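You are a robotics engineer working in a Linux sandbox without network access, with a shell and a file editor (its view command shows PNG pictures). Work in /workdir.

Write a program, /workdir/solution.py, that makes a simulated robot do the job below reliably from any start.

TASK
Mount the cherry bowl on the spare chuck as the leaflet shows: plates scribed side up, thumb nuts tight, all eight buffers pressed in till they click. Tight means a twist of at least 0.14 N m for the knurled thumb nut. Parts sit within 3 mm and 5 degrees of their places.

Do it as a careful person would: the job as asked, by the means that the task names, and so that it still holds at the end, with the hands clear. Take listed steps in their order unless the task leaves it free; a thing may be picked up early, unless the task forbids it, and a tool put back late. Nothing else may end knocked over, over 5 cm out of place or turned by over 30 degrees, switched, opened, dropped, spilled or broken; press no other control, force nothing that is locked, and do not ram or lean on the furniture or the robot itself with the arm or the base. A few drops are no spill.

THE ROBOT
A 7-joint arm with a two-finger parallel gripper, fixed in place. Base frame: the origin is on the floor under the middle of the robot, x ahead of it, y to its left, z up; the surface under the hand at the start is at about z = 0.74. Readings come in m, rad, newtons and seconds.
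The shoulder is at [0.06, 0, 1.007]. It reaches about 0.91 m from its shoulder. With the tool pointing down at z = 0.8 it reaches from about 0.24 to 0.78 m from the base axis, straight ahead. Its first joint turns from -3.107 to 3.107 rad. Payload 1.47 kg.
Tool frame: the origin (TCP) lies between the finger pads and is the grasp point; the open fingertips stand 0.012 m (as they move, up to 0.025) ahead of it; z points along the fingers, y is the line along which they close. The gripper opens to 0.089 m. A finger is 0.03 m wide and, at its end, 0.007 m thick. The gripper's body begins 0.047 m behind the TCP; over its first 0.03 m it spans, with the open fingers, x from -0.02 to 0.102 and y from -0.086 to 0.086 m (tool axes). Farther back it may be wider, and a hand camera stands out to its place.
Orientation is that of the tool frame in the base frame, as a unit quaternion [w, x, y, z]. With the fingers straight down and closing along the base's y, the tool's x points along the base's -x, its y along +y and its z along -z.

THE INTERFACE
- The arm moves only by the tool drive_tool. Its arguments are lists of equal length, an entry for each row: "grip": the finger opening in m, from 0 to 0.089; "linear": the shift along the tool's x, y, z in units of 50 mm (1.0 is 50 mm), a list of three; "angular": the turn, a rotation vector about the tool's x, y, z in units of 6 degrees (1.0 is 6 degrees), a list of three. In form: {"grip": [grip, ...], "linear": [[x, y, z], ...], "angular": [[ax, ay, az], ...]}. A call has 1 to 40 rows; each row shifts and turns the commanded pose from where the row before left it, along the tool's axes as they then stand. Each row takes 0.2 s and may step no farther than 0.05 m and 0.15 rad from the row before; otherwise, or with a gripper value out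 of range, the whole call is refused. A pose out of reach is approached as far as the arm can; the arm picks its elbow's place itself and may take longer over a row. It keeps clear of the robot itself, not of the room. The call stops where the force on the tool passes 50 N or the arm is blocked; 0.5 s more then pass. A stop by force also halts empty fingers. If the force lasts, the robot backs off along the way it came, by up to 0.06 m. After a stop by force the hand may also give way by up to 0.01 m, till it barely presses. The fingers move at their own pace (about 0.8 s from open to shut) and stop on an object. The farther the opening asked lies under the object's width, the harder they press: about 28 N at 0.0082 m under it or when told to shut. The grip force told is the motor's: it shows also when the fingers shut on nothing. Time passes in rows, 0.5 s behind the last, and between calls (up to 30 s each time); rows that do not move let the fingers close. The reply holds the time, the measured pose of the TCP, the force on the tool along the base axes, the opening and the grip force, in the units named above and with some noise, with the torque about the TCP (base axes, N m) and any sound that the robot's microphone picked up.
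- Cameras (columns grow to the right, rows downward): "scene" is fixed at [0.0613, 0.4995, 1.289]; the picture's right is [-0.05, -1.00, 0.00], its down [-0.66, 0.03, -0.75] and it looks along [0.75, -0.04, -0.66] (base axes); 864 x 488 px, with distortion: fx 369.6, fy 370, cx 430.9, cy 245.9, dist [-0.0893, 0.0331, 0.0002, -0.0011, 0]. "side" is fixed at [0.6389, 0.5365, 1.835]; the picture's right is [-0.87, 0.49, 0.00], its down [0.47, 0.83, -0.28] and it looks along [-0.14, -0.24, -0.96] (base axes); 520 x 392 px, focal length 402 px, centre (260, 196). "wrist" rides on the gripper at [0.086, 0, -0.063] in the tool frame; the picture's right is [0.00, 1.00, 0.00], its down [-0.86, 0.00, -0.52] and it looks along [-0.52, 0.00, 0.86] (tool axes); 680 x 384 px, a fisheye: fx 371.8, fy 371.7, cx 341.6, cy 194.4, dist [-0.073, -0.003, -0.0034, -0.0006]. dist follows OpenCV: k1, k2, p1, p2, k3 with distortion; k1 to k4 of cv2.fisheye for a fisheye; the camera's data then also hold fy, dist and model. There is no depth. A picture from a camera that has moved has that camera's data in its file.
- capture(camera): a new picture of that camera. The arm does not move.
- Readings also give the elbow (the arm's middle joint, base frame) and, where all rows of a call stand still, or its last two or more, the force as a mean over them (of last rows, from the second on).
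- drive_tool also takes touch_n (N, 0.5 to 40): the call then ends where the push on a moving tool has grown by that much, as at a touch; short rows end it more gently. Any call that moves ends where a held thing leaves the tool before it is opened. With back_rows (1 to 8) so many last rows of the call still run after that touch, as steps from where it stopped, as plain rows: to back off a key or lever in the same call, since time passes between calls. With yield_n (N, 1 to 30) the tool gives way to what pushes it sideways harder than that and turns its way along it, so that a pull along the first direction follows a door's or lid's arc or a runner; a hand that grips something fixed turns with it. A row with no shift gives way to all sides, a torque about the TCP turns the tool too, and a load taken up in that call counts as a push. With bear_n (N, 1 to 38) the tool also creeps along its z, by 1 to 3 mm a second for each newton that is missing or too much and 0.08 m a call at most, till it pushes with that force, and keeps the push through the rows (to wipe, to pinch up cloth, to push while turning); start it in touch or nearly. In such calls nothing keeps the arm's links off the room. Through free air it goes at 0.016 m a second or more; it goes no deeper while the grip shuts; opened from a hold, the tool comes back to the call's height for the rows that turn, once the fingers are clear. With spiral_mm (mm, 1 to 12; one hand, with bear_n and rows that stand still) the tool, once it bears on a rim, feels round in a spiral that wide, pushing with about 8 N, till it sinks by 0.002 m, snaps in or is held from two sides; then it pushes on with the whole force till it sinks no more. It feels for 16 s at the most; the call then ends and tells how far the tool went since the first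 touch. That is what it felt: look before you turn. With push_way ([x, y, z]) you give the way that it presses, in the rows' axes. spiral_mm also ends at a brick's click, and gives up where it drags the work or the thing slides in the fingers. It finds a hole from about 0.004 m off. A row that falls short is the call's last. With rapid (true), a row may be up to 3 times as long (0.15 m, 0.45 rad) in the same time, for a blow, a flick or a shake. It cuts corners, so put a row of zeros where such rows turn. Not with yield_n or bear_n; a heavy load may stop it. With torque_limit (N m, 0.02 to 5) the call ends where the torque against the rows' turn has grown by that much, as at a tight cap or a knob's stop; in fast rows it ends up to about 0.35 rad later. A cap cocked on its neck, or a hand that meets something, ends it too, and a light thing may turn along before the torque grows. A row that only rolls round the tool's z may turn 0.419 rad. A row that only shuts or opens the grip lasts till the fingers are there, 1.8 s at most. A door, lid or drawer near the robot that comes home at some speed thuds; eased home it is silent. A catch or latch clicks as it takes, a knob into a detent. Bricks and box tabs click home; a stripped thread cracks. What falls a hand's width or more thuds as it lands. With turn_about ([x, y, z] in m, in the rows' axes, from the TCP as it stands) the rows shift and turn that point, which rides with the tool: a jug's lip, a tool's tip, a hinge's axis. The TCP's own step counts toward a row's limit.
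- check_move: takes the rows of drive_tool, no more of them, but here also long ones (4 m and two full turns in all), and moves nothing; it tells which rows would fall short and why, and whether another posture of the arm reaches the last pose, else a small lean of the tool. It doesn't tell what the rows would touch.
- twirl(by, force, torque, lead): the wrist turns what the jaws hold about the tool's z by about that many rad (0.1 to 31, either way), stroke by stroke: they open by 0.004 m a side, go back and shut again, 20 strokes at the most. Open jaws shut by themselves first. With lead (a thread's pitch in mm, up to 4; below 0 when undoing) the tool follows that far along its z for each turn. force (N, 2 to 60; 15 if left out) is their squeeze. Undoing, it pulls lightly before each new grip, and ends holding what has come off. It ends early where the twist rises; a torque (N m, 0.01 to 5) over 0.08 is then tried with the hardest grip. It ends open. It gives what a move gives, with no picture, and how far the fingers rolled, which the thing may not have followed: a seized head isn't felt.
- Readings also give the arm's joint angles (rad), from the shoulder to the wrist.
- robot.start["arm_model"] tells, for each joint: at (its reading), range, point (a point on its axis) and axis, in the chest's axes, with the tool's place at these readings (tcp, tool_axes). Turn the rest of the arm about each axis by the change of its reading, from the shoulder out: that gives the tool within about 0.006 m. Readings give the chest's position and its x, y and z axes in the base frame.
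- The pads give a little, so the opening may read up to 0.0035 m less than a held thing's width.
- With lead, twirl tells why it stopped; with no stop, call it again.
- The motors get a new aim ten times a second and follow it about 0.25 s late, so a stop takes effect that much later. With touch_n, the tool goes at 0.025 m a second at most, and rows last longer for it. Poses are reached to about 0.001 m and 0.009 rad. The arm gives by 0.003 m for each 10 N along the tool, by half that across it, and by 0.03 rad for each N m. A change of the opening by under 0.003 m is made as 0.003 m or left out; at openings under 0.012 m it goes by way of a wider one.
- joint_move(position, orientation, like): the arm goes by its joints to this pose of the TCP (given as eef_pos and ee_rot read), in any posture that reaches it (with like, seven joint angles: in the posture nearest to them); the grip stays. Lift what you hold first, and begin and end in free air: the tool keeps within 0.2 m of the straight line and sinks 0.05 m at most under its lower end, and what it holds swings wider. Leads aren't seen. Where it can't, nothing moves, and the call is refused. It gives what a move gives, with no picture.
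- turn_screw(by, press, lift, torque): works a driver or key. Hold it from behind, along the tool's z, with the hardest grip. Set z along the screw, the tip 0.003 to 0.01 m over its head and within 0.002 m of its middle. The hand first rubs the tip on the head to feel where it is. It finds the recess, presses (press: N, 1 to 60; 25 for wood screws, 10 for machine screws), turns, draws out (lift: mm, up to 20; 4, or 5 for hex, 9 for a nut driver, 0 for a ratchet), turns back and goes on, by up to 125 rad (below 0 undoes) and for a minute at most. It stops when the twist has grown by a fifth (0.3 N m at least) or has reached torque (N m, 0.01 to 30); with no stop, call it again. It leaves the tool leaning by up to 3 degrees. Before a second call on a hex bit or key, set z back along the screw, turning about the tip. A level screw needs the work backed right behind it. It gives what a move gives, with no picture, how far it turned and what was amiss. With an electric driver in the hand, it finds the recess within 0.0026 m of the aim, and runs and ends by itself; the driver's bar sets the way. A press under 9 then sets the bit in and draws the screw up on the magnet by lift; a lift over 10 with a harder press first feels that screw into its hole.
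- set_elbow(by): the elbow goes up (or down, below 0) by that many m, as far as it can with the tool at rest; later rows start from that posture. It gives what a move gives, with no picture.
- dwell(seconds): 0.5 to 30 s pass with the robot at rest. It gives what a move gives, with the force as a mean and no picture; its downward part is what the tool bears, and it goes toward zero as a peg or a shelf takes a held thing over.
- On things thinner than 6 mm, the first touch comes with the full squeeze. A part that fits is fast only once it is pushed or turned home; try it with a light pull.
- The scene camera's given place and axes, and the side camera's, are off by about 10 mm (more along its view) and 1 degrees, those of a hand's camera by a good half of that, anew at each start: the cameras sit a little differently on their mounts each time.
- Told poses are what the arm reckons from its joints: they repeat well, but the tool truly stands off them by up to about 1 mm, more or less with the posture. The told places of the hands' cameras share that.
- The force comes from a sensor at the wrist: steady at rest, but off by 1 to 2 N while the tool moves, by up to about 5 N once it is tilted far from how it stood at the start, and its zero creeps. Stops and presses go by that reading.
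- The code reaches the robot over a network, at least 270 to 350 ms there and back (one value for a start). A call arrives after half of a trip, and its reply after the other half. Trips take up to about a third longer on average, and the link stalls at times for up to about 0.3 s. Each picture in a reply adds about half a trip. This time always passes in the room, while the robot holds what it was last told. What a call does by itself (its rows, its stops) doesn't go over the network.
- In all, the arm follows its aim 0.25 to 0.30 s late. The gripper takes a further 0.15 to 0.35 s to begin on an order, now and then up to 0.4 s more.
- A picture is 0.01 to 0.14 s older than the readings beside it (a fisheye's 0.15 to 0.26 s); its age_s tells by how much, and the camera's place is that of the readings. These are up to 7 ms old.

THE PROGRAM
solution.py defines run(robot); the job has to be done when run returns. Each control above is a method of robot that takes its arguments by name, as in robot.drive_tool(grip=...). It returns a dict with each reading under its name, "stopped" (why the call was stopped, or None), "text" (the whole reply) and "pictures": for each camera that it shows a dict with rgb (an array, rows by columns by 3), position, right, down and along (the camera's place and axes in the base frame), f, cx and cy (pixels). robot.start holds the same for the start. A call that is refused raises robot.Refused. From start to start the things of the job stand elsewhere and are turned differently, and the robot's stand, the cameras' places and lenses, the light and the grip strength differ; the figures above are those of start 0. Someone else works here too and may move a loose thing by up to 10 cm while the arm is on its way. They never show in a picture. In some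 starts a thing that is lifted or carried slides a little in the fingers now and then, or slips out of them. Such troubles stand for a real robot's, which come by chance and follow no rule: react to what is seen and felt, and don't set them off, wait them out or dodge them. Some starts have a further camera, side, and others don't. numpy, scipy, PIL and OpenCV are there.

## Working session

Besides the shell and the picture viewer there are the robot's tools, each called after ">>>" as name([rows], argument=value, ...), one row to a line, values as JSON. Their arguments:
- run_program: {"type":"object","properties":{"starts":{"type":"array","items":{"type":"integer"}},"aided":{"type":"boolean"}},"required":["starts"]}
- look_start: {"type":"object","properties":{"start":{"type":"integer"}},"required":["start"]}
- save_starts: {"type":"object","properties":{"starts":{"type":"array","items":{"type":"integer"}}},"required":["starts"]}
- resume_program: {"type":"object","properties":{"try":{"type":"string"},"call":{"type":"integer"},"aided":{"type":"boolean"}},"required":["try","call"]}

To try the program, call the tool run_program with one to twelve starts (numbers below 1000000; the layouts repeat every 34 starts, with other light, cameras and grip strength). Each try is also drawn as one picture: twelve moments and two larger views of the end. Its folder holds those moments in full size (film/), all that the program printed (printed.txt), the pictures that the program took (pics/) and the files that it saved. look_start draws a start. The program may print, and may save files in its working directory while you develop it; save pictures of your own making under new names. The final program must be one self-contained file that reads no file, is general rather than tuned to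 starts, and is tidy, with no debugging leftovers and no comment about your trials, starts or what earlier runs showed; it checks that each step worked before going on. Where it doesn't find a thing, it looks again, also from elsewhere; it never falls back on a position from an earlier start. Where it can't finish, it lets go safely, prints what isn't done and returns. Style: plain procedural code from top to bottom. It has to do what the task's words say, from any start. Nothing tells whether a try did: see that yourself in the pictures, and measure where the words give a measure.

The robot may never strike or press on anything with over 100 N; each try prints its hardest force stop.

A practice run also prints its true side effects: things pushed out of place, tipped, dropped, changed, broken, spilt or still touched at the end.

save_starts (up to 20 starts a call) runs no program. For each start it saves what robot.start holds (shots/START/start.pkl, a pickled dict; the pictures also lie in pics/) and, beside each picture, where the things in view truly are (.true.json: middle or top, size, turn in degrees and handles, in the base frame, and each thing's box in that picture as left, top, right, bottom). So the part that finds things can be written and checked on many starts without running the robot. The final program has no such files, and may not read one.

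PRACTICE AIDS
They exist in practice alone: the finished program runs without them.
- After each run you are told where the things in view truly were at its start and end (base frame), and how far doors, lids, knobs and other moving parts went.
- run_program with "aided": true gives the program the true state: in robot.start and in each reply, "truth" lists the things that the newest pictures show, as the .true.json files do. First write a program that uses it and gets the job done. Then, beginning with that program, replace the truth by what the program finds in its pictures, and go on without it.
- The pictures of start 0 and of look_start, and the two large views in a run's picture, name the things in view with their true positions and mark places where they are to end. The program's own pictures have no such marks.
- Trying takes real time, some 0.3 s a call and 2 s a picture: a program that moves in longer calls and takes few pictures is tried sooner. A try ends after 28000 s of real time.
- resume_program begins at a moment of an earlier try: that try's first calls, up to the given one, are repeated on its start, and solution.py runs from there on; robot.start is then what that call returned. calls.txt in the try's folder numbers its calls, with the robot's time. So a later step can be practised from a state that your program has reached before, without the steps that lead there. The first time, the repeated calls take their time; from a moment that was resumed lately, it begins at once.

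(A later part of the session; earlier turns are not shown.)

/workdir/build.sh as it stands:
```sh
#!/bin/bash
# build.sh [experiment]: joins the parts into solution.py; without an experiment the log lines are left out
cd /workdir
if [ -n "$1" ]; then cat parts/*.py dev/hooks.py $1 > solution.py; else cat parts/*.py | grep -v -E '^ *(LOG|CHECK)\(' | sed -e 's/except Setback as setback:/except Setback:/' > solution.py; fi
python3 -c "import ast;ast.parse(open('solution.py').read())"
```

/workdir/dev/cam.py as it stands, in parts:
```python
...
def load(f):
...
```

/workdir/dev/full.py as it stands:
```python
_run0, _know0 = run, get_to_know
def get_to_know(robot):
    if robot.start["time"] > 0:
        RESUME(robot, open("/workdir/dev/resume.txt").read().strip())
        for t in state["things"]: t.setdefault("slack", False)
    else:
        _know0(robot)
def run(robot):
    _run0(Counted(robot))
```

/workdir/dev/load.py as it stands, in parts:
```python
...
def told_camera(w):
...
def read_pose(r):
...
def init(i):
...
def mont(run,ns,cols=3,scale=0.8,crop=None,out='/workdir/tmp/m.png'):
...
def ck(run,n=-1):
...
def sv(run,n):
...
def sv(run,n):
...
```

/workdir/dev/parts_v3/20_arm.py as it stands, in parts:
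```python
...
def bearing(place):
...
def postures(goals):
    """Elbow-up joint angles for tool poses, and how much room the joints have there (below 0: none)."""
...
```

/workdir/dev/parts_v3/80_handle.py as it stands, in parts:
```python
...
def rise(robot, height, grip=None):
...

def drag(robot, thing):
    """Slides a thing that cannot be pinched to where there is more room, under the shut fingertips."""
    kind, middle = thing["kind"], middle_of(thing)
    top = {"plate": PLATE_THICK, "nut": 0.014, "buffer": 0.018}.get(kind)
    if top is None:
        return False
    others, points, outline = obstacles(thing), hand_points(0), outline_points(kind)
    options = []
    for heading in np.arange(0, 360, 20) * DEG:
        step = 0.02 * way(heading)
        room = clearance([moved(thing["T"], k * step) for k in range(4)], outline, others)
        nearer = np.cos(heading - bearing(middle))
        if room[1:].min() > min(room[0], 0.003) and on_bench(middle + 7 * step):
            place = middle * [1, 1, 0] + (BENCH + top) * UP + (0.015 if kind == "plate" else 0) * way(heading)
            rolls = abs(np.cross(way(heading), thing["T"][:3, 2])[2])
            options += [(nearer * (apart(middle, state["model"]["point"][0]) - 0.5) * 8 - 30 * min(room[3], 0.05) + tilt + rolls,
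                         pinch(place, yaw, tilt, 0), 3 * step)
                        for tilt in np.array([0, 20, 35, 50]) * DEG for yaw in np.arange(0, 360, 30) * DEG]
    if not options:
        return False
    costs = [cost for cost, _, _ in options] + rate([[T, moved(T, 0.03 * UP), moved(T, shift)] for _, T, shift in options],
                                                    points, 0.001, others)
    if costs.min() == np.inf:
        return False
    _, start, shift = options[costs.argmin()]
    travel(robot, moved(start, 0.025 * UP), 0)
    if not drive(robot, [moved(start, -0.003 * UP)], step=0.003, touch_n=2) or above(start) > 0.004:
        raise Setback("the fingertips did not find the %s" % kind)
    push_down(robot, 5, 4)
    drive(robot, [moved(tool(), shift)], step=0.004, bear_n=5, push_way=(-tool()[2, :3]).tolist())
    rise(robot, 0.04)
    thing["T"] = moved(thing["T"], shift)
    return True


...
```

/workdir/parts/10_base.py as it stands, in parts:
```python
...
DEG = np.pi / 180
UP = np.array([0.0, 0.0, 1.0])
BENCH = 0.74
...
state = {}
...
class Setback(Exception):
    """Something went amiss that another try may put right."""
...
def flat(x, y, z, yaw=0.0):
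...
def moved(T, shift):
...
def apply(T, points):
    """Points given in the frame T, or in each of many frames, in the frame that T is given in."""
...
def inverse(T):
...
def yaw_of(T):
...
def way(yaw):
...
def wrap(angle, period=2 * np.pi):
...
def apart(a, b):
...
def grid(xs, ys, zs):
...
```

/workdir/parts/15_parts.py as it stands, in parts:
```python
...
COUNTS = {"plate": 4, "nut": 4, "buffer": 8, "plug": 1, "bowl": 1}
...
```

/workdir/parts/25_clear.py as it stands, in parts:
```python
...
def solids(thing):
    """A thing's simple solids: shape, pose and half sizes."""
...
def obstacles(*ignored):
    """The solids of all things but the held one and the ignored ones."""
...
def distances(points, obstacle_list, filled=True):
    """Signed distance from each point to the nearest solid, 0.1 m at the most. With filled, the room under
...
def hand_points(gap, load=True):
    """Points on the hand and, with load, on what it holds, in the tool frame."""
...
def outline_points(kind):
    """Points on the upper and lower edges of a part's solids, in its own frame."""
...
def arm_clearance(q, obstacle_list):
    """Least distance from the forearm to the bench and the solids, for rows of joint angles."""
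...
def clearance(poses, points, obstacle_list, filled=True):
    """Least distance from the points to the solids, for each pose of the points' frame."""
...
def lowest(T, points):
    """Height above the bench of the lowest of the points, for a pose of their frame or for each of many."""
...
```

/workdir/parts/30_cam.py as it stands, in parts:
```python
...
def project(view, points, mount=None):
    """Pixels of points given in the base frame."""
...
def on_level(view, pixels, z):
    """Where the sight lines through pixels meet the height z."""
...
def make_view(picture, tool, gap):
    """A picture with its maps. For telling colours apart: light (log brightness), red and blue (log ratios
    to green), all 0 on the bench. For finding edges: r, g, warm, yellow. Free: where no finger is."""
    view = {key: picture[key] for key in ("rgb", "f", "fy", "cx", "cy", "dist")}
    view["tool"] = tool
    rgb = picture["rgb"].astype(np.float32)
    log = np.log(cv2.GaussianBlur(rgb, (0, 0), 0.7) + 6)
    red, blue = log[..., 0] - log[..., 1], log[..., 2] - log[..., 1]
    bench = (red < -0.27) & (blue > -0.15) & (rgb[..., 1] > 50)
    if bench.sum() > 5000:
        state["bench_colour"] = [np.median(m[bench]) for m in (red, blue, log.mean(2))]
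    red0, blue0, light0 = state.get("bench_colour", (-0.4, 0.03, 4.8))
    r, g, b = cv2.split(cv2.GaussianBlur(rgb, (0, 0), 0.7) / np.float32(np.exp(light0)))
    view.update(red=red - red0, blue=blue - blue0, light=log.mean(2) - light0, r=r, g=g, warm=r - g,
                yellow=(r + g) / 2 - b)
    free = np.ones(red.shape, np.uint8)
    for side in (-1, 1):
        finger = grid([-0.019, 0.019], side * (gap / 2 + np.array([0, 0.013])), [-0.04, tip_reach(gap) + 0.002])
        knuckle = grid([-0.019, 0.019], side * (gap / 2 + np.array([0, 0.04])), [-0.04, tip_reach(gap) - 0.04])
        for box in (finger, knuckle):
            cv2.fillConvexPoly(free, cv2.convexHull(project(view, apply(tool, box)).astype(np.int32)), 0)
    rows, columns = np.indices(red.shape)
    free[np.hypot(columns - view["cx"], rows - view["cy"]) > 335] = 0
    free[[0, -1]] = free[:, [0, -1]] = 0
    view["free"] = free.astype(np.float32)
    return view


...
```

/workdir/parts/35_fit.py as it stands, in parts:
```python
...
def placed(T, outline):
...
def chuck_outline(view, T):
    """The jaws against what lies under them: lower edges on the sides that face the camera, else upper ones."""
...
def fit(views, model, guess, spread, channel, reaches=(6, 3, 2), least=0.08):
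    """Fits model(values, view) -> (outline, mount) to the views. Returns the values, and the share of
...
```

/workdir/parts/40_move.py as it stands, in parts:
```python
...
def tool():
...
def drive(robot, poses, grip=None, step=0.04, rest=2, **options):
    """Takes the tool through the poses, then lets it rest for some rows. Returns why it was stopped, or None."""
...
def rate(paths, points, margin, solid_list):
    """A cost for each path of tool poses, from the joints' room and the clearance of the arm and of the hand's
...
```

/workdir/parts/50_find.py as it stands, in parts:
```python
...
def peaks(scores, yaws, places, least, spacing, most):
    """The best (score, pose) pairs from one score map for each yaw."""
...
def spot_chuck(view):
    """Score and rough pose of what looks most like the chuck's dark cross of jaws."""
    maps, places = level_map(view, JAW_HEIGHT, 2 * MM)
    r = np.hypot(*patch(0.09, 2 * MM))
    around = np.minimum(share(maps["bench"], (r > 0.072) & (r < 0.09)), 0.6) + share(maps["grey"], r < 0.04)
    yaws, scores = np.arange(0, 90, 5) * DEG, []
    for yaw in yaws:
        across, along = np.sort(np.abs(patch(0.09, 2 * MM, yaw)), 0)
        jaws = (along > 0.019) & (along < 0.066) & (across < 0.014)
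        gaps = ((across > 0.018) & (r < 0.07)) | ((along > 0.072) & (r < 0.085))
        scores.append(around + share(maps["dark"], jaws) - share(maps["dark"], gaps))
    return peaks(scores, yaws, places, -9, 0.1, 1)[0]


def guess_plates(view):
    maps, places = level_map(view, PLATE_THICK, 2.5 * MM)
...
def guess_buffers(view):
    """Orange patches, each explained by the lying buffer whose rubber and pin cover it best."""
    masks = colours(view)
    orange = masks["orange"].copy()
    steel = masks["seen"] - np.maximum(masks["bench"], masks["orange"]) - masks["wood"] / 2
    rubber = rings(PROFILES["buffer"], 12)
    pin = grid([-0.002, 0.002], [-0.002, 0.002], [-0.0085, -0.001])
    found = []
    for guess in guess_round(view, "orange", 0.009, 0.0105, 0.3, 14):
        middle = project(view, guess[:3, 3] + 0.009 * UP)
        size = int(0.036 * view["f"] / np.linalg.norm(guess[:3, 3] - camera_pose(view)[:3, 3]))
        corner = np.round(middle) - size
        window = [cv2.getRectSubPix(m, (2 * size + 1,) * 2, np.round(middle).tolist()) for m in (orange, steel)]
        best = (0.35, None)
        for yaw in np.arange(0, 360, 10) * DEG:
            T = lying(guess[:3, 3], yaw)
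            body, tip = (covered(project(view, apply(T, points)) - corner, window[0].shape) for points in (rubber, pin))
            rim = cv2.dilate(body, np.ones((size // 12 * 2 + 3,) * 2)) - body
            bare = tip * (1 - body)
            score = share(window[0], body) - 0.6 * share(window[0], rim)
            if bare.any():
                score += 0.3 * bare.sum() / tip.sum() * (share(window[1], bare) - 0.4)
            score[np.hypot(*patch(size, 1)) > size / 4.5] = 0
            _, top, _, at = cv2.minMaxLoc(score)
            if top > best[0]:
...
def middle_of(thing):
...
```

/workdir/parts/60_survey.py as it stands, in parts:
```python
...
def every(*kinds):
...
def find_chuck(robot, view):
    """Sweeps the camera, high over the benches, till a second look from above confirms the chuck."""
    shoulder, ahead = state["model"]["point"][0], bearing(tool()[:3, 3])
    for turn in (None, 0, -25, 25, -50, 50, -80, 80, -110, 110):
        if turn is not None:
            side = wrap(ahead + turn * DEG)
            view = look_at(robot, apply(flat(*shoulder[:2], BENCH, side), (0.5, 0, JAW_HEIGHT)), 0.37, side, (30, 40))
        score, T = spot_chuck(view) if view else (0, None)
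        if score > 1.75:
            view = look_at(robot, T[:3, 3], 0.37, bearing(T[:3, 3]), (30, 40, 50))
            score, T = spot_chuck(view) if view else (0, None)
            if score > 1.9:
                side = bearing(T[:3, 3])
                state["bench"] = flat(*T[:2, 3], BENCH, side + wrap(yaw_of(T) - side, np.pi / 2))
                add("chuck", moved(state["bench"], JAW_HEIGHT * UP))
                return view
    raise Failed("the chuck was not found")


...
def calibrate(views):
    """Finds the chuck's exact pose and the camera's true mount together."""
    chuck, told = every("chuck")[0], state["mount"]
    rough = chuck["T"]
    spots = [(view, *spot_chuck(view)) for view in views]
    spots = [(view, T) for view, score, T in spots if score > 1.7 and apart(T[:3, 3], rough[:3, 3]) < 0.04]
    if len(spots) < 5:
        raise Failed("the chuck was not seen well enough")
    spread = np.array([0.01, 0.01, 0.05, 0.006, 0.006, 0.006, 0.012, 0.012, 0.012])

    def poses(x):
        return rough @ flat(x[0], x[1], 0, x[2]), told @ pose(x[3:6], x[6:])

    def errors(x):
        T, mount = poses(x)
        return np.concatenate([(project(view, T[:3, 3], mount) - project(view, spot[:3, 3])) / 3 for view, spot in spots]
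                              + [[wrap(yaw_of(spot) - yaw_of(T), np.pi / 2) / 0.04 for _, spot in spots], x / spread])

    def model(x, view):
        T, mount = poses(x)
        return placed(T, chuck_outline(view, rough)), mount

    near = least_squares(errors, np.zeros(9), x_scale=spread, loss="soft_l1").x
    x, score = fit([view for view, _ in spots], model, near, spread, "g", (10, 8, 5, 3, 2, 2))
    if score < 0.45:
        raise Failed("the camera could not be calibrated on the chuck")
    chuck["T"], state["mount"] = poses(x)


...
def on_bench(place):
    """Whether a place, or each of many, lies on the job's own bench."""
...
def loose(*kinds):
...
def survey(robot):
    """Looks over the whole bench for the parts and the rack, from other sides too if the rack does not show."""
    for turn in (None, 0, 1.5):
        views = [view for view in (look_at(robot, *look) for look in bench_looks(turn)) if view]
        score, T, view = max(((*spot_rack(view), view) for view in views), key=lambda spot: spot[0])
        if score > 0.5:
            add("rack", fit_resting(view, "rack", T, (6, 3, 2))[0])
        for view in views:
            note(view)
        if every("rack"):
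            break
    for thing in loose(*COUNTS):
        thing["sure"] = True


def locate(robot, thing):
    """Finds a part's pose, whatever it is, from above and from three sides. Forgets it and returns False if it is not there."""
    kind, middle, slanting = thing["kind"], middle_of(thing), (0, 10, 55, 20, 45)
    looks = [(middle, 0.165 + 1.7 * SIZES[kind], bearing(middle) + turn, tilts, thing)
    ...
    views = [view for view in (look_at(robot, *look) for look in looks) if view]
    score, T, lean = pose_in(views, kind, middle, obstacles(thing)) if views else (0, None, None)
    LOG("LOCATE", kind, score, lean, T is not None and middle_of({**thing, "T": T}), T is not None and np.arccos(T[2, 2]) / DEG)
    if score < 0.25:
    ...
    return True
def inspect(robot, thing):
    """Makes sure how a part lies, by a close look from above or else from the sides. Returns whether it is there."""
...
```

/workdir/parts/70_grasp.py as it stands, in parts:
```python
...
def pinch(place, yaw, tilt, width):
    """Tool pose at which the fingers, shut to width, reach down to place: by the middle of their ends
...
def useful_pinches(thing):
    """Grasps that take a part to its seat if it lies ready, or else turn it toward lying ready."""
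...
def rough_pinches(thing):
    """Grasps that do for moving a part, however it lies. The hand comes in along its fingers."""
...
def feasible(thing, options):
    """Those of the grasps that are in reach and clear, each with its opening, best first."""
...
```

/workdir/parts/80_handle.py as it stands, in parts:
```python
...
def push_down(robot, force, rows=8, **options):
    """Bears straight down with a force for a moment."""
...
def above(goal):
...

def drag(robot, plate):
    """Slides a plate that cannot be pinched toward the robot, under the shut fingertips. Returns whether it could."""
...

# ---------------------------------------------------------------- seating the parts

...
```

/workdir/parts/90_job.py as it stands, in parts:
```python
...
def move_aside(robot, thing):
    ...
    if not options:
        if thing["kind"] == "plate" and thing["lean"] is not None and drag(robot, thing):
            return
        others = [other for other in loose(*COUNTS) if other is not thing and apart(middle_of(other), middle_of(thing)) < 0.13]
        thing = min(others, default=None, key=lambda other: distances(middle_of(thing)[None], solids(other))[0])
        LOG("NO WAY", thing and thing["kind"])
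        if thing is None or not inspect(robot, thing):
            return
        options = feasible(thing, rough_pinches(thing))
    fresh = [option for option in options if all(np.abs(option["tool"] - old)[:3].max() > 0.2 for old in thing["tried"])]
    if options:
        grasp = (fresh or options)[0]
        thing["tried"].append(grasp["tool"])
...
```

View /workdir/tmp/m.png

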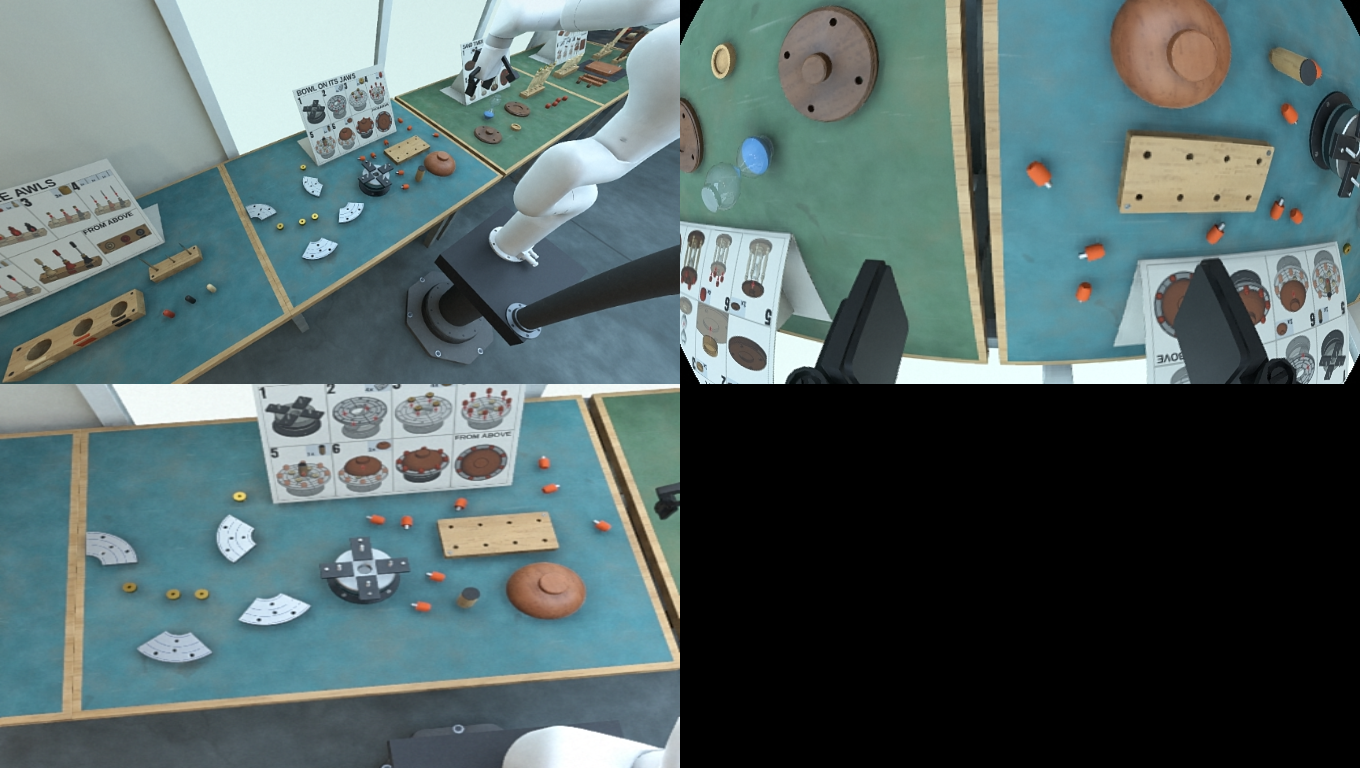

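```bash
cd /workdir && cat > dev/t12.py <<'EOF'
exec(open('/workdir/dev/load.py').read())
import os
def chuck_fit(view,T):
    outline=chuck_outline(view,T)
    x,score=fit([view],lambda x,_:(placed(T@flat(*x),outline),None),np.zeros(4),(0.005,0.005,0.005,0.05),"g",(6,4,2,2))
    return score
tr=[];fa=[]
for d in sorted(glob.glob('/workdir/runs/02[0-4]_*')):
    run=d.split('/')[-1]; cs=sorted(glob.glob(d+'/c*.pkl'))
    if cs: ck(run,0); C=every('chuck')[0]['T'][:3,3].copy()
    elif run=='024_start34': C=np.array([0.555,0.233,0.806])
    else: continue
    for n in range(1,8):
        if not os.path.exists(d+'/v%03d.pkl'%n): break
        v=sv(run,n)
        if every('leaflet'): break
        s,T=spot_chuck(v); f=chuck_fit(v,T); ok=apart(T[:3,3],C)<0.03
        (tr if ok else fa).append((run[4:],n,round(float(s),2),round(float(f),2),int(np.linalg.norm(project(v,T[:3,3])-[340,192]))))
print('true',[t[2:] for t in tr]);print('false',fa)
tr=[];fa=[]
for i in range(35):
    s=pickle.load(open(f'/workdir/shots/{i}/start.pkl','rb')); init(i); state['now']=s; state['mount']=inverse(read_pose(s))@told_camera(s['pictures']['wrist'])
    v=make_view(s['pictures']['wrist'],read_pose(s),0.089); sc,T=spot_chuck(v); f=chuck_fit(v,T)
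    print(i,round(float(sc),2),round(float(f),2),end='; ')
EOF
python3 dev/t12.py
```

```text
true [(2.5, 0.86, 11), (2.02, 0.72, 158), (2.5, 0.91, 21), (2.01, 0.84, 154), (2.49, 0.87, 9), (2.08, 0.78, 156), (2.49, 0.84, 16), (2.18, 0.77, 158), (2.47, 0.77, 38), (2.09, 0.77, 156), (2.5, 0.87, 12), (2.06, 0.82, 159), (2.49, 0.86, 14), (2.19, 0.84, 156), (2.47, 0.82, 13), (2.05, 0.69, 158), (2.5, 0.88, 18), (2.16, 0.8, 159), (2.5, 0.86, 9), (2.11, 0.77, 152), (2.5, 0.89, 23), (2.14, 0.86, 155), (2.51, 0.88, 1), (2.16, 0.77, 154), (2.5, 0.81, 4), (2.04, 0.8, 158), (2.51, 0.89, 5), (2.15, 0.77, 159)]
false [('start34', 1, 1.42, 0.18, 253), ('start34', 2, 1.98, 0.05, 79), ('start34', 3, 2.0, 0.09, 11), ('start34', 4, 1.89, 0.06, 147), ('start34', 5, 1.72, 0.09, 238), ('start34', 6, 1.91, 0.09, 159)]
0 2.32 0.81; 1 2.37 0.86; 2 2.37 0.81; 3 2.31 0.88; 4 2.35 0.85; 5 2.42 0.89; 6 2.41 0.8; 7 2.37 0.71; 8 2.24 0.66; 9 2.38 0.84; 10 2.4 0.89; 11 2.35 0.82; 12 1.86 0.25; 13 2.09 0.68; 14 2.41 0.9; 15 2.34 0.81; 16 2.08 0.74; 17 2.11 0.75; 18 2.04 0.65; 19 1.7 0.04; 20 2.11 0.65; 21 2.23 0.81; 22 2.01 0.88; 23 2.25 0.8; 24 2.34 0.78; 25 2.43 0.85; 26 2.24 0.68; 27 1.59 0.0; 28 1.93 0.36; 29 1.72 0.17; 30 2.14 0.78; 31 2.16 0.78; 32 2.05 0.74; 33 2.35 0.82; 34 1.47 0.16; 
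```

```bash
cd /workdir && python3 - <<'EOF'
def sub(f,a,b,n=1):
    s=open(f).read(); assert s.count(a)>=1,(f,a); open(f,'w').write(s.replace(a,b) if n==0 else s.replace(a,b,n))
sub('parts/50_find.py','''    return peaks(scores, yaws, places, -9, 0.1, 1)[0]


def guess_plates''','''    found = []
    for _, T in peaks(scores, yaws, places, -9, 0.1, 3):
        outline = chuck_outline(view, T)
        _, score = fit([view], lambda x, _: (placed(T @ flat(*x), outline), None), np.zeros(4),
                       (0.005, 0.005, 0.005, 0.05), "g", (6, 4, 2, 2))
        found.append((score, T))
    return max(found, key=lambda spot: spot[0])


def guess_plates''')
sub('parts/50_find.py','''"""Score and rough pose of what looks most like the chuck's dark cross of jaws."""''','''"""Score and rough pose of the dark patch whose edges best match the chuck's cross of jaws."""''')
sub('parts/60_survey.py','if score > 1.75:','if score > 0.3:')
sub('parts/60_survey.py','if score > 1.9:','if score > 0.5:')
sub('parts/60_survey.py','if score > 1.7 and apart','if score > 0.3 and apart')
sub('parts/30_cam.py','''    if bench.sum() > 5000:''','''    rows, columns = np.indices(red.shape)
    if "bench" in state:
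        bench[bench] = on_bench(on_level(view, np.stack([columns[bench], rows[bench]], 1), BENCH))
    if bench.sum() > 5000:''')
sub('parts/30_cam.py','''    rows, columns = np.indices(red.shape)
    free[np''','''    free[np''')
sub('parts/60_survey.py','T is not None and np.arccos(T[2, 2]) / DEG','T is not None and np.arccos(np.clip(T[2, 2], -1, 1)) / DEG')
EOF
python3 - <<'EOF'
exec(open('/workdir/dev/load.py').read())
import time
for run in ('024_start64','024_start66','024_start42','024_start6'):
    out=[]
    for n in range(2,13):
        t=time.time(); v=sv(run,n); dt=time.time()-t
        if every('leaflet') and not every('rack') and np.allclose(state['mount'],sv(run,1) and state['mount']):
            v=sv(run,n); out.append(round(float(spot_chuck(v)[0]),2))
    print(run,out,round(dt,2))
mont('024_start64',[99,100],2,1.0)
v=sv('024_start64',120); t=loose('buffer')[0]; print(middle_of(t),t['lean'],t['T'][:3,2],every('leaflet')[0]['T'][:3,3],yaw_of(every('leaflet')[0]['T'])/DEG,state['model']['point'][:2],state['model']['chest'])
for name,opts in (('useful',useful_pinches(t)),('rough',rough_pinches(t))):
    P=np.array([o['tool'] for o in opts]); q,room=postures(P); cl=clearance(P,hand_points(0.027,False),obstacles(t),False); ac=arm_clearance(q,obstacles(t))
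    for k in np.argsort(-room)[:8]: print(name,round(opts[k]['lay']/DEG),round(yaw_of(P[k])/DEG),round(opts[k]['width'],4),'room %.3f clear %.4f arm %.4f low %.4f'%(room[k],cl[k],ac[k],lowest(P[k],hand_points(0.027,False))),q[k].round(2))
EOF
```

```text
024_start64 [0.86, 0.81, 0.91, 0.33, 0.79, 0.89, 0.88, 0.9] 0.03
024_start66 [0.88, 0.83, 0.9, 0.39, 0.87, 0.93, 0.9, 0.97] 0.03
024_start42 [0.75, 0.76, 0.86, 0.66, 0.74, 0.75, 0.88, 0.91] 0.03
024_start6 [0.91, 0.85, 0.87, 0.69, 0.79, 0.89, 0.91, 0.95] 0.03
[0.8425 0.3668 0.749 ] 90 [-0.9964  0.0848 -0.    ] [0.6546 0.514  0.74  ] 44.85161538529801 [[0.06 0.   0.  ]
 [0.06 0.   0.  ]] [0.    0.    1.007]
useful 64 -5 0.018 room 0.053 clear -0.0169 arm 0.0074 low 0.0007 [ 0.56  1.41 -0.12  0.71 -1.46  0.49  1.87]
useful 58 -5 0.018 room 0.034 clear -0.0161 arm 0.0168 low 0.0007 [ 0.55  1.42 -0.11  0.67 -1.2   0.48  1.61]
useful 52 -5 0.018 room 0.006 clear -0.0151 arm 0.0225 low 0.0008 [ 0.53  1.45 -0.08  0.59 -0.94  0.52  1.34]
useful 45 -5 0.018 room -1.000 clear -0.0151 arm 0.0260 low 0.0009 [ 0.54  1.55 -0.15  0.38 -0.53  0.63  1.02]
rough 64 -5 0.018 room 0.102 clear -0.0192 arm 0.0074 low 0.0012 [ 0.58  1.35 -0.12  0.8  -1.52  0.5   1.94]
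rough 45 10 0.0231 room 0.101 clear -0.0130 arm 0.0350 low 0.0014 [ 0.48  1.34 -0.07  0.79 -0.55  0.29  0.78]
rough 45 40 0.0304 room 0.096 clear -0.0091 arm 0.0350 low 0.0012 [ 0.4   1.34  0.07  0.79  0.55  0.3  -0.78]
rough 64 55 0.0328 room 0.090 clear -0.0078 arm 0.0350 low 0.0010 [ 0.3   1.37  0.12  0.77  1.5   0.5  -1.92]
rough 45 25 0.0266 room 0.075 clear -0.0107 arm 0.0350 low 0.0043 [ 0.44  1.38  0.    0.75  0.    0.22 -0.  ]
rough 45 25 0.0266 room 0.070 clear -0.0123 arm 0.0350 low 0.0013 [ 0.44  1.39  0.    0.74  0.    0.22 -0.  ]
rough 56 -5 0.018 room 0.067 clear -0.0192 arm 0.0204 low 0.0013 [ 0.55  1.37 -0.1   0.73 -1.17  0.47  1.59]
rough 56 55 0.0328 room 0.054 clear -0.0028 arm 0.0350 low 0.0010 [ 0.33  1.39  0.1   0.71  1.16  0.48 -1.57]
```

View /workdir/tmp/m.png

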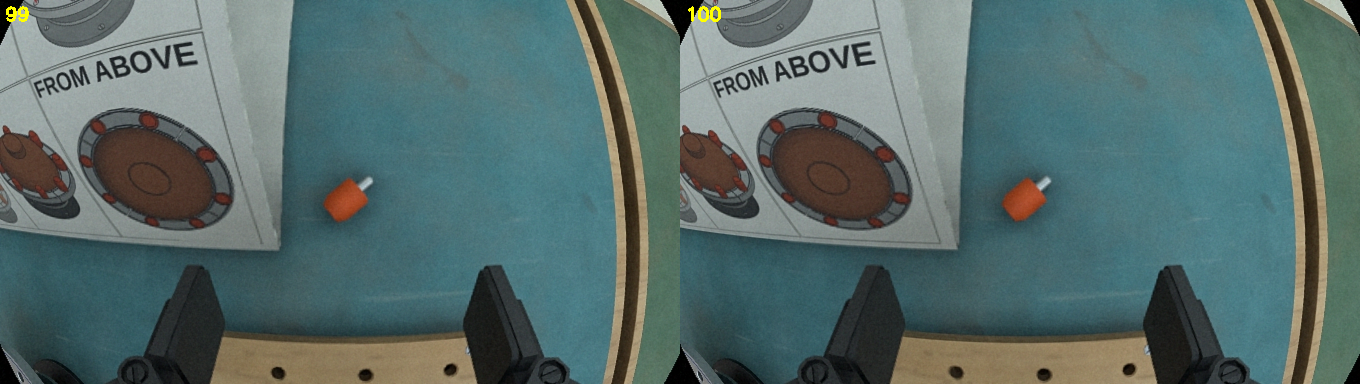

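```bash
cd /workdir && cat dev/t9.py; python3 - <<'EOF'
exec(open('/workdir/dev/load.py').read())
v=sv('024_start64',120); t=loose('buffer')[0]
LT=every('leaflet')[0]['T']; print('in leaflet frame',apply(inverse(LT),middle_of(t)), 'axis',LT[:3,:3].T@t['T'][:3,2]); print('rack',apply(inverse(LT),every('rack')[0]['T'][:3,3]),(yaw_of(every('rack')[0]['T'])-yaw_of(LT))/DEG)
opts=useful_pinches(t)+rough_pinches(t)
P=np.array([o['tool'] for o in opts]); q,room=postures(P)
H=hand_points(0.027,False)
rows=[]
for k in np.flatnonzero(room>0):
    H=hand_points(opts[k]['width']+0.007,False); pts=apply(P[k],H)
    d={o['kind']:distances(pts,solids(o),False) for o in every('leaflet','rack')}
    rows.append((min(x.min() for x in d.values()),round(opts[k]['lay']/DEG),round((yaw_of(P[k])-yaw_of(LT))/DEG),round(room[k],3),{a:(round(x.min(),4),H[x.argmin()].round(3).tolist()) for a,x in d.items()}))
for r in sorted(rows,key=lambda r:-r[0])[:12]: print(r[1:])
EOF
```

```text
exec(open('/workdir/dev/load.py').read())
import time
CH=pickle.load(open('dev/chucks.pkl','rb'))
CH[19]=flat(0.5042,0.1124,BENCH); CH[27]=flat(0.5544,-0.0383,BENCH)
def world(i):
    init(i); B=CH[i].copy(); B[2,3]=BENCH; state['bench']=B
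    add('column',flat(0.06,0,BENCH)); add('chuck',moved(B,JAW_HEIGHT*UP)); add('leaflet',B@flat(0.19,0,0)); add('rack',B@flat(0.08,-0.234,0))
    for t in truth(i): add(t['name'].split()[-1],true_T(t))
def job(i):
    world(i); out=[]; t0=time.time(); n=[0,0,0]
    for th in loose(*COUNTS):
        if useful_grasp(th): n[0]+=1; continue
        gs=feasible(th,rough_pinches(th)); m=middle_of(th); b=apply(inverse(state['bench']),m)
        if gs:
            n[1]+=1
            th.update(in_hand=inverse(gs[0]['tool'])@th['T'],grasp=gs[0]); state['held']=th
            if resting_pose(th) is None: out.append('NOPLACE '+th['kind'])
            state['held']=None
            if gs[0]['cost']>2.0: out.append('(%s %.1f)'%(th['kind'],gs[0]['cost']))
            continue
        n[2]+=1; out.append('%s r%.2f b(%.2f,%.2f)'%(th['kind'],apart(m,(0.06,0)),b[0],b[1]))
    return '%d %s %.0fs %s'%(i,n,time.time()-t0,' | '.join(out))
if __name__=='__main__':
    from multiprocessing import Pool
    for r in Pool(2).imap(job,[i for i in range(34) if i in CH]): print(r,flush=True)
in leaflet frame [ 0.0294 -0.2368  0.009 ] axis [-0.6466  0.7628 -0.    ]
rack [-0.096 -0.224  0.   ] 0.2660981077636168
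(56, 10, np.float64(0.054), {'leaflet': (np.float64(-0.0075), [0.016, -0.027, 0.024]), 'rack': (np.float64(0.0074), [-0.056, -0.02, -0.078])})
(64, 10, np.float64(0.09), {'leaflet': (np.float64(-0.0068), [0.016, -0.027, 0.024]), 'rack': (np.float64(-0.0078), [-0.056, -0.02, -0.078])})
(56, -5, np.float64(0.003), {'leaflet': (np.float64(-0.0083), [-0.016, -0.026, 0.014]), 'rack': (np.float64(0.0075), [-0.056, -0.02, -0.078])})
(64, -5, np.float64(0.042), {'leaflet': (np.float64(-0.0083), [-0.016, -0.026, 0.014]), 'rack': (np.float64(-0.0078), [-0.056, -0.02, -0.078])})
(64, 10, np.float64(0.033), {'leaflet': (np.float64(-0.0086), [0.016, -0.027, 0.024]), 'rack': (np.float64(-0.0078), [-0.056, -0.02, -0.078])})
(64, 10, np.float64(0.038), {'leaflet': (np.float64(-0.0086), [0.016, -0.027, 0.024]), 'rack': (np.float64(-0.0048), [-0.056, -0.02, -0.078])})
(56, 10, np.float64(0.001), {'leaflet': (np.float64(-0.0093), [0.016, -0.027, 0.024]), 'rack': (np.float64(0.0104), [-0.056, -0.02, -0.078])})
(45, -5, np.float64(0.096), {'leaflet': (np.float64(-0.0128), [0.009, -0.033, 0.012]), 'rack': (np.float64(0.0277), [-0.056, -0.02, -0.078])})
(45, -20, np.float64(0.075), {'leaflet': (np.float64(-0.013), [0.0, -0.031, 0.001]), 'rack': (np.float64(0.0309), [-0.056, -0.02, -0.078])})
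(45, -20, np.float64(0.07), {'leaflet': (np.float64(-0.0134), [0.0, -0.031, 0.001]), 'rack': (np.float64(0.0279), [-0.056, -0.02, -0.078])})
(45, -35, np.float64(0.018), {'leaflet': (np.float64(-0.0134), [-0.009, -0.029, 0.001]), 'rack': (np.float64(0.0279), [-0.056, 0.0, -0.078])})
(45, -35, np.float64(0.023), {'leaflet': (np.float64(-0.0134), [-0.009, -0.029, 0.001]), 'rack': (np.float64(0.0309), [-0.056, 0.0, -0.078])})
```

```bash
cd /workdir && python3 - <<'EOF'
exec(open('/workdir/dev/load.py').read())
for d in sorted(glob.glob('runs/02[34]_*')):
    if not glob.glob(d+'/c*.pkl'): continue
    ck(d[5:],0); C=every('chuck')[0]['T']; B=state['bench']; B=flat(*C[:2,3],BENCH,yaw_of(B)+wrap(yaw_of(C)-yaw_of(B),np.pi/2))
    print(d[9:],[(k,(inverse(B)@every(k)[0]['T'])[:2,3].round(3).tolist(),round(wrap(yaw_of(inverse(B)@every(k)[0]['T']),np.pi)/DEG,1)) for k in ('leaflet','rack')], C[:2,3].round(3), round(yaw_of(B)/DEG))
EOF
grep -E "PART|LOCATE|hover|SETBACK" runs/024_start64/log.txt | sed -n 1,12p | cut -c1-150; grep -E "seated plate|grip plate|bear|spiral" runs/024_start64/log.txt | grep -v drive | head -16 | cut -c1-150
```

```text
start3 [('leaflet', [0.192, -0.035], np.float64(4.7)), ('rack', [0.073, -0.235], np.float64(-0.0))] [0.455 0.262] 0
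start5 [('leaflet', [0.205, 0.094], np.float64(-3.4)), ('rack', [0.073, -0.236], np.float64(-0.0))] [ 0.505 -0.087] 0
start6 [('leaflet', [0.208, 0.071], np.float64(-5.6)), ('rack', [0.075, -0.235], np.float64(-0.0))] [ 0.505 -0.037] 0
start38 [('leaflet', [0.165, 0.066], np.float64(-3.5)), ('rack', [0.074, -0.235], np.float64(-0.1))] [0.555 0.162] 0
start42 [('leaflet', [0.184, 0.009], np.float64(0.7)), ('rack', [0.073, -0.236], np.float64(-0.0))] [0.419 0.437] 45
start48 [('leaflet', [0.18, -0.026], np.float64(-0.7)), ('rack', [0.075, -0.235], np.float64(0.0))] [ 0.505 -0.038] 0
start49 [('leaflet', [0.222, 0.042], np.float64(-2.5)), ('rack', [0.074, -0.236], np.float64(0.1))] [ 0.505 -0.037] 0
start52 [('leaflet', [0.22, 0.015], np.float64(-6.4)), ('rack', [0.074, -0.235], np.float64(0.0))] [ 0.472 -0.454] -45
start53 [('leaflet', [0.207, 0.068], np.float64(1.9)), ('rack', [0.075, -0.235], np.float64(-0.0))] [0.505 0.113] 0
start6 [('leaflet', [0.208, 0.071], np.float64(-5.5)), ('rack', [0.075, -0.235], np.float64(-0.1))] [ 0.505 -0.037] 0
start63 [('leaflet', [0.222, -0.062], np.float64(0.2)), ('rack', [0.073, -0.236], np.float64(-0.1))] [0.489 0.296] 45
start64 [('leaflet', [0.171, -0.011], np.float64(-0.2)), ('rack', [0.074, -0.235], np.float64(0.1))] [0.526 0.401] 45
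start66 [('leaflet', [0.212, 0.017], np.float64(-3.1)), ('rack', [0.075, -0.235], np.float64(0.0))] [0.488 0.366] 45
start67 [('leaflet', [0.21, -0.073], np.float64(2.0)), ('rack', [0.074, -0.236], np.float64(0.1))] [0.524 0.33 ] 45
117 #40 PART plug [0.43, 0.372, 0.795] 0 aside
126 #42 hover plug 0.7446 0.9792
154 #52 PART buffer [0.5984, 0.3215, 0.749] 90 aside
162 #54 hover buffer 0.4983 0.7917
189 #64 PART plate [0.51, 0.5342, 0.746] 0 direct
196 #66 hover plate 0.1822 0.8276
230 #80 PART plate [0.3746, 0.2974, 0.746] 0 direct
235 #82 hover plate 0.3037 0.8621
270 #96 PART plate [0.3152, 0.4603, 0.746] 0 direct
275 #98 hover plate 0.5835 0.7155
307 #112 PART plate [0.414, 0.7162, 0.746] 0 aside
313 #114 hover plate 0.4929 0.6983
211 #72 grip plate [-1.1463, -0.4809, 0.0236] [0.9507, 0.4432, -0.3516] 0.7423
219 #75 bear [-0.2893, 0.2332, -0.1504]
223 #78 seated plate [-0.1843, -0.7081, 1.2231] [0.6811, 1.0759, 0.1261] 0.75
254 #88 grip plate [-0.1743, -0.3604, -0.4331] [0.8051, 0.4893, 0.5557] 0.66
262 #91 bear [0.4547, 0.0407, 0.0677]
266 #94 seated plate [-0.0191, -0.0147, 1.0351] [0.3667, 0.3813, -0.2155] 0.6379
290 #104 grip plate [-0.6932, -0.3875, -0.001] [0.6695, 0.0295, -0.578] 0.602
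298 #107 bear [0.1275, 0.5496, -0.0257]
302 #110 seated plate [0.5557, 0.7778, 1.0798] [0.5724, 0.8358, 0.4654] 0.7759
422 #156 grip plate [-0.3705, 0.6397, 0.2318] [-0.4938, -0.1937, 0.1953] 0.7157
430 #159 bear [-0.1779, 0.0507, 0.0424]
434 #162 seated plate [-0.1783, 0.471, 1.3992] [-0.7382, 1.2841, -0.2893] 0.6724
467 #176 bear [0.3588, -0.3352, 6.721]
724 #222 bear [-0.0739, 0.3239, 7.3571]
911 #241 bear [0.0067, -0.1741, 6.1446]
1105 #260 bear [-0.3892, -0.0361, 6.3284]
```

```bash
cd /workdir && python3 - <<'EOF'
s=open('parts/80_handle.py').read()
a=s.index('def drag'); b=s.index('# ---------------------------------------------------------------- seating')
s=s[:a]+'''def drag(robot, thing):
    """Draws a part that cannot be pinched toward the robot and free room, under the shut fingertips.
    Returns whether there was a way to."""
    middle, others, shell = middle_of(thing), obstacles(thing), outline_points(thing["kind"])
    length, leads = (0.06, (0.25, 0)) if thing["kind"] == "plate" else (0.024, (-0.15, 0))
    top, options = middle * [1, 1, 0] + apply(thing["T"], shell)[:, 2].max() * UP, []
    for turn in np.arange(-100, 101, 20) * DEG:
        shift = -length * way(bearing(middle) + turn)
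        room = clearance(np.array([moved(thing["T"], k * shift / 3) for k in range(4)]), shell, others)
        if room[1:].min() > min(room[0], 0.003):
            options += [(abs(turn) + abs(side) + tilt + choice - 100 * min(room[-1], 0.03),
                         pinch(top + lead * shift, bearing(middle) + side, tilt, 0), shift)
                        for side, tilt, _ in grid([-25, 0, 25], [20, 35, 45, 55], [0]) * DEG
                        for choice, lead in enumerate(leads)]
    if not options:
        return False
    paths = [[T, moved(T, 0.03 * UP), moved(T, shift)] for _, T, shift in options]
    costs = [cost for cost, _, _ in options] + rate(paths, hand_points(0), 0.001, others)
    if costs.min() == np.inf:
        return False
    _, start, shift = options[costs.argmin()]
    LOG("NOTE drag", thing["kind"], shift, start[:3, 2], costs.min())
    travel(robot, moved(start, 0.025 * UP), 0)
    thing["sure"] = False
    if not drive(robot, [moved(start, -0.006 * UP)], step=0.003, touch_n=2) or above(start) > 0.004:
        raise Setback("the fingertips did not find the %s" % thing["kind"])
    push_down(robot, 5, 4)
    drive(robot, [moved(tool(), shift)], step=0.004, rest=0, bear_n=5, push_way=(-tool()[2, :3]).tolist())
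    rise(robot, 0.04)
    thing["T"] = moved(thing["T"], shift)
    return True


'''+s[b:]
open('parts/80_handle.py','w').write(s)
s=open('parts/90_job.py').read()
s=s.replace('''        if thing["kind"] == "plate" and thing["lean"] is not None and drag(robot, thing):
            return
        others = [other for other in loose(*COUNTS) if other is not thing and apart(middle_of(other), middle_of(thing)) < 0.13]
        thing = min(others, default=None, key=lambda other: distances(middle_of(thing)[None], solids(other))[0])
        LOG("NO WAY", thing and thing["kind"])
        if thing is None or not inspect(robot, thing):
            return
        options = feasible(thing, rough_pinches(thing))
''','''        others = [other for other in loose(*COUNTS) if other is not thing and apart(middle_of(other), middle_of(thing)) < 0.13]
        if (thing["kind"] == "plate" or thing["troubles"] > 1 or not others) and drag(robot, thing):
            return
        thing = min(others, default=None, key=lambda other: distances(middle_of(thing)[None], solids(other))[0])
        LOG("NO WAY", thing and thing["kind"])
        if thing is None or not inspect(robot, thing):
            return
        options = feasible(thing, rough_pinches(thing))
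''')
open('parts/90_job.py','w').write(s)
EOF
./build.sh dev/full.py; ls runs/024_start64/c05*.pkl | head -5; echo /workdir/runs/024_start64/c0515.pkl > dev/resume.txt
python3 - <<'EOF'
exec(open('/workdir/dev/load.py').read())
def LOG(*a): print(*a)
v=sv('024_start64',120); t=loose('buffer')[0]
def travel(*a): raise SystemExit
print(drag(None,t))
EOF
```

```text
runs/024_start64/c0507.pkl
runs/024_start64/c0513.pkl
runs/024_start64/c0515.pkl
runs/024_start64/c0517.pkl
runs/024_start64/c0519.pkl
NOTE drag buffer [-0.002  -0.0239 -0.    ] [ 0.5253  0.6286 -0.5736] 2.1647570495365844
```

>>> resume_program(try="024_start64", call=515)

```text
start 64: the program ran to its end; ended at 2239 s after 103 calls; force stops 0; side effects: none; picture: runs/026_start64/film.png
truly, at the start (base frame, m): quarter plate middle [0.317, 0.461, 0.746], turned -166.0 degrees; quarter plate middle [0.509, 0.532, 0.746], turned 76.0 degrees; quarter plate middle [0.374, 0.295, 0.746], turned 90.0 degrees; quarter plate middle [0.413, 0.719, 0.746], turned -74.0 degrees; padded support plug middle [0.43, 0.372, 0.775], turned -129.0 degrees; upturned cherry bowl middle [0.661, 0.19, 0.769], turned 44.0 degrees; knurled thumb nut middle [0.226, 0.563, 0.747], turned 26.0 degrees; knurled thumb nut middle [0.195, 0.476, 0.747], turned 37.0 degrees; knurled thumb nut middle [0.326, 0.64, 0.747], turned -36.0 degrees; knurled thumb nut middle [0.387, 0.545, 0.747], turned 134.0 degrees; rubber buffer middle [0.847, 0.367, 0.749], turned 176.0 degrees; rubber buffer middle [0.706, 0.086, 0.749], turned -61.0 degrees; rubber buffer middle [0.603, 0.323, 0.749], turned -164.0 degrees; rubber buffer middle [0.693, 0.43, 0.749], turned -63.0 degrees; rubber buffer middle [0.489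, 0.245, 0.749], turned 134.0 degrees; rubber buffer middle [0.652, 0.461, 0.749], turned 143.0 degrees
truly, at the end (base frame, m): quarter plate middle [0.488, 0.439, 0.812], turned 136.0 degrees; quarter plate middle [0.562, 0.438, 0.812], turned 48.0 degrees; quarter plate middle [0.488, 0.364, 0.812], turned -135.0 degrees; quarter plate middle [0.562, 0.365, 0.812], turned -46.0 degrees; padded support plug middle [0.524, 0.401, 0.819], turned -121.0 degrees; upturned cherry bowl middle [0.525, 0.4, 0.847], turned 60.0 degrees; knurled thumb nut middle [0.553, 0.373, 0.825], turned -9.0 degrees; knurled thumb nut middle [0.497, 0.373, 0.825], turned 11.0 degrees; knurled thumb nut middle [0.553, 0.43, 0.825], turned -50.0 degrees; knurled thumb nut middle [0.497, 0.43, 0.825], turned 112.0 degrees; rubber buffer middle [0.552, 0.469, 0.824], turned 34.0 degrees; rubber buffer middle [0.496, 0.47, 0.824], turned 145.0 degrees; rubber buffer middle [0.594, 0.431, 0.824], turned -50.0 degrees; rubber buffer middle [0.457, 0.373, 0.824], turned -151.0 degrees; rubber buffer middle [0.553, 0.333, 0.824], turned -51.0 degrees; rubber buffer middle [0.457, 0.43, 0.824], turned 164.0 degrees
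The bowl is mounted.
```

```bash
cd /workdir && W=150 ./LL 026_start64 515 560 | grep -v -E "route|joint" | head -48; python3 - <<'EOF'
exec(open('/workdir/dev/load.py').read())
import os
ns=[int(f[-7:-4]) for f in sorted(glob.glob('runs/026_start64/v*.pkl'))]
mont('026_start64',ns[:9],3,0.66)
EOF
```

```text
1967 #516 drive 6 [0.8062, 0.3286, 0.8446] F [0.4, 0.6, 0.1] gap 0.0888 0.1 
1969 #517 snap 118
1969 #517 PART buffer [0.8425, 0.3667, 0.749] 90 aside
1969 #517 NOTE drag buffer [-0.002, -0.0239, -0.0] [0.5253, 0.6285, -0.5736] 2.146
1969 #518 drive 11 [0.835, 0.3616, 0.8093] F [0.4, 0.6, 0.1] gap 0.0 22.1 
1975 #519 drive 13 {'touch_n': 2} [0.8348, 0.3622, 0.7843] F [1.0, 0.5, 1.1] gap 0.0 21.9 ["stopped in row 12 TOUCH]
1978 #520 drive 4 {'bear_n': 5} [0.8347, 0.3627, 0.7841] F [-0.2, 1.1, 5.2] gap 0.0 22.3 
1980 #521 drive 7 {'bear_n': 5} [0.833, 0.3374, 0.7809] F [0.3, -0.7, 2.4] gap 0.0 21.7 
1982 #522 drive 4 [0.833, 0.3379, 0.8202] F [0.4, 0.5, 0.2] gap 0.0 21.9 
1984 #523 drive 20 [0.7749, 0.3606, 0.8452] F [0.5, 0.7, 0.1] gap 0.0888 0.1 
1989 #524 snap 119
1989 #525 drive 8 [0.7727, 0.349, 0.8452] F [0.4, 0.6, 0.2] gap 0.0888 0.1 
1992 #526 snap 120
1992 #527 drive 14 [0.8041, 0.3257, 0.8439] F [0.4, 0.5, 0.1] gap 0.0888 0.0 
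1999 #529 snap 121
1999 #530 drive 13 [0.8104, 0.2818, 0.845] F [0.5, 0.3, 0.3] gap 0.0888 0.0 
2003 #531 snap 122
2003 #531 poses buffer [(0, 0.417), (90, 0.636), (180, 0.437)] 0.641 False
2003 #531 LOCATE buffer 0.6364 90 [0.8415, 0.3558, 0.749] 90.0
2003 #532 drive 9 [0.8048, 0.3174, 0.845] F [0.3, 0.2, 0.1] gap 0.0888 0.0 
2008 #533 snap 123
2008 #533 PART buffer [0.8412, 0.3556, 0.749] 90 aside
2008 #533 NOTE drag buffer [0.006, -0.0232, -0.0] [0.6436, 0.293, -0.7071] -0.2772
2008 #534 drive 10 [0.8343, 0.3563, 0.8111] F [0.4, 0.4, 0.2] gap 0.0 22.5 
2014 #535 drive 13 {'touch_n': 2} [0.8343, 0.3565, 0.7857] F [0.0, 0.4, 0.6] gap 0.0 22.6 ["stopped in row 11 TOUCH]
2017 #536 drive 4 {'bear_n': 5} [0.8343, 0.3575, 0.7857] F [-2.6, 0.6, 5.0] gap 0.0 23.0 
2019 #537 drive 6 {'bear_n': 5} [0.8401, 0.3333, 0.7849] F [-1.8, -1.0, 5.0] gap 0.0 22.8 
2021 #538 drive 4 [0.8402, 0.3328, 0.8207] F [0.4, 0.5, 0.1] gap 0.0 23.1 
2022 #539 drive 14 [0.7817, 0.3511, 0.8457] F [0.3, 0.4, 0.2] gap 0.0888 0.0 
2026 #540 snap 124
2026 #541 drive 8 [0.7799, 0.3399, 0.8444] F [0.5, 0.3, 0.0] gap 0.0888 0.1 
2029 #542 snap 125
2029 #543 drive 14 [0.8102, 0.3156, 0.8443] F [0.2, 0.2, 0.0] gap 0.0888 0.0 
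2034 #544 snap 126
2034 #545 drive 13 [0.8168, 0.2719, 0.8447] F [0.5, 0.3, 0.2] gap 0.0888 0.1 
2040 #547 snap 127
2040 #547 poses buffer [(0, 0.426), (90, 0.644), (180, 0.436)] 0.644 False
2040 #547 LOCATE buffer 0.6436 90 [0.8408, 0.3447, 0.749] 90.0
2040 #548 drive 9 [0.8042, 0.3061, 0.8437] F [0.4, 0.3, 0.1] gap 0.0888 0.0 
2045 #549 snap 128
2045 #549 PART buffer [0.841, 0.3445, 0.749] 90 aside
2045 #550 drive 11 [0.8161, 0.3063, 0.7912] F [0.3, 0.1, 0.1] gap 0.0461 0.0 
2050 #551 snap 129
2050 #551 hover buffer 0.6261 0.7292
2050 #552 drive 4 {'touch_n': 4} [0.8358, 0.3329, 0.7684] F [0.4, 0.2, 0.0] gap 0.0461 0.0 
2054 #553 drive 1 [0.8358, 0.333, 0.7686] F [0.5, 0.1, 0.8] gap 0.0257 28.4 
2056 #554 drive 2 [0.8358, 0.333, 0.7686] F [0.5, 0.2, 0.9] gap 0.0257 27.6 
2057 #555 drive 6 {'touch_n': 20} [0.8353, 0.3331, 0.7877] F [0.3, 0.3, 0.1] gap 0.0257 28.2 
```

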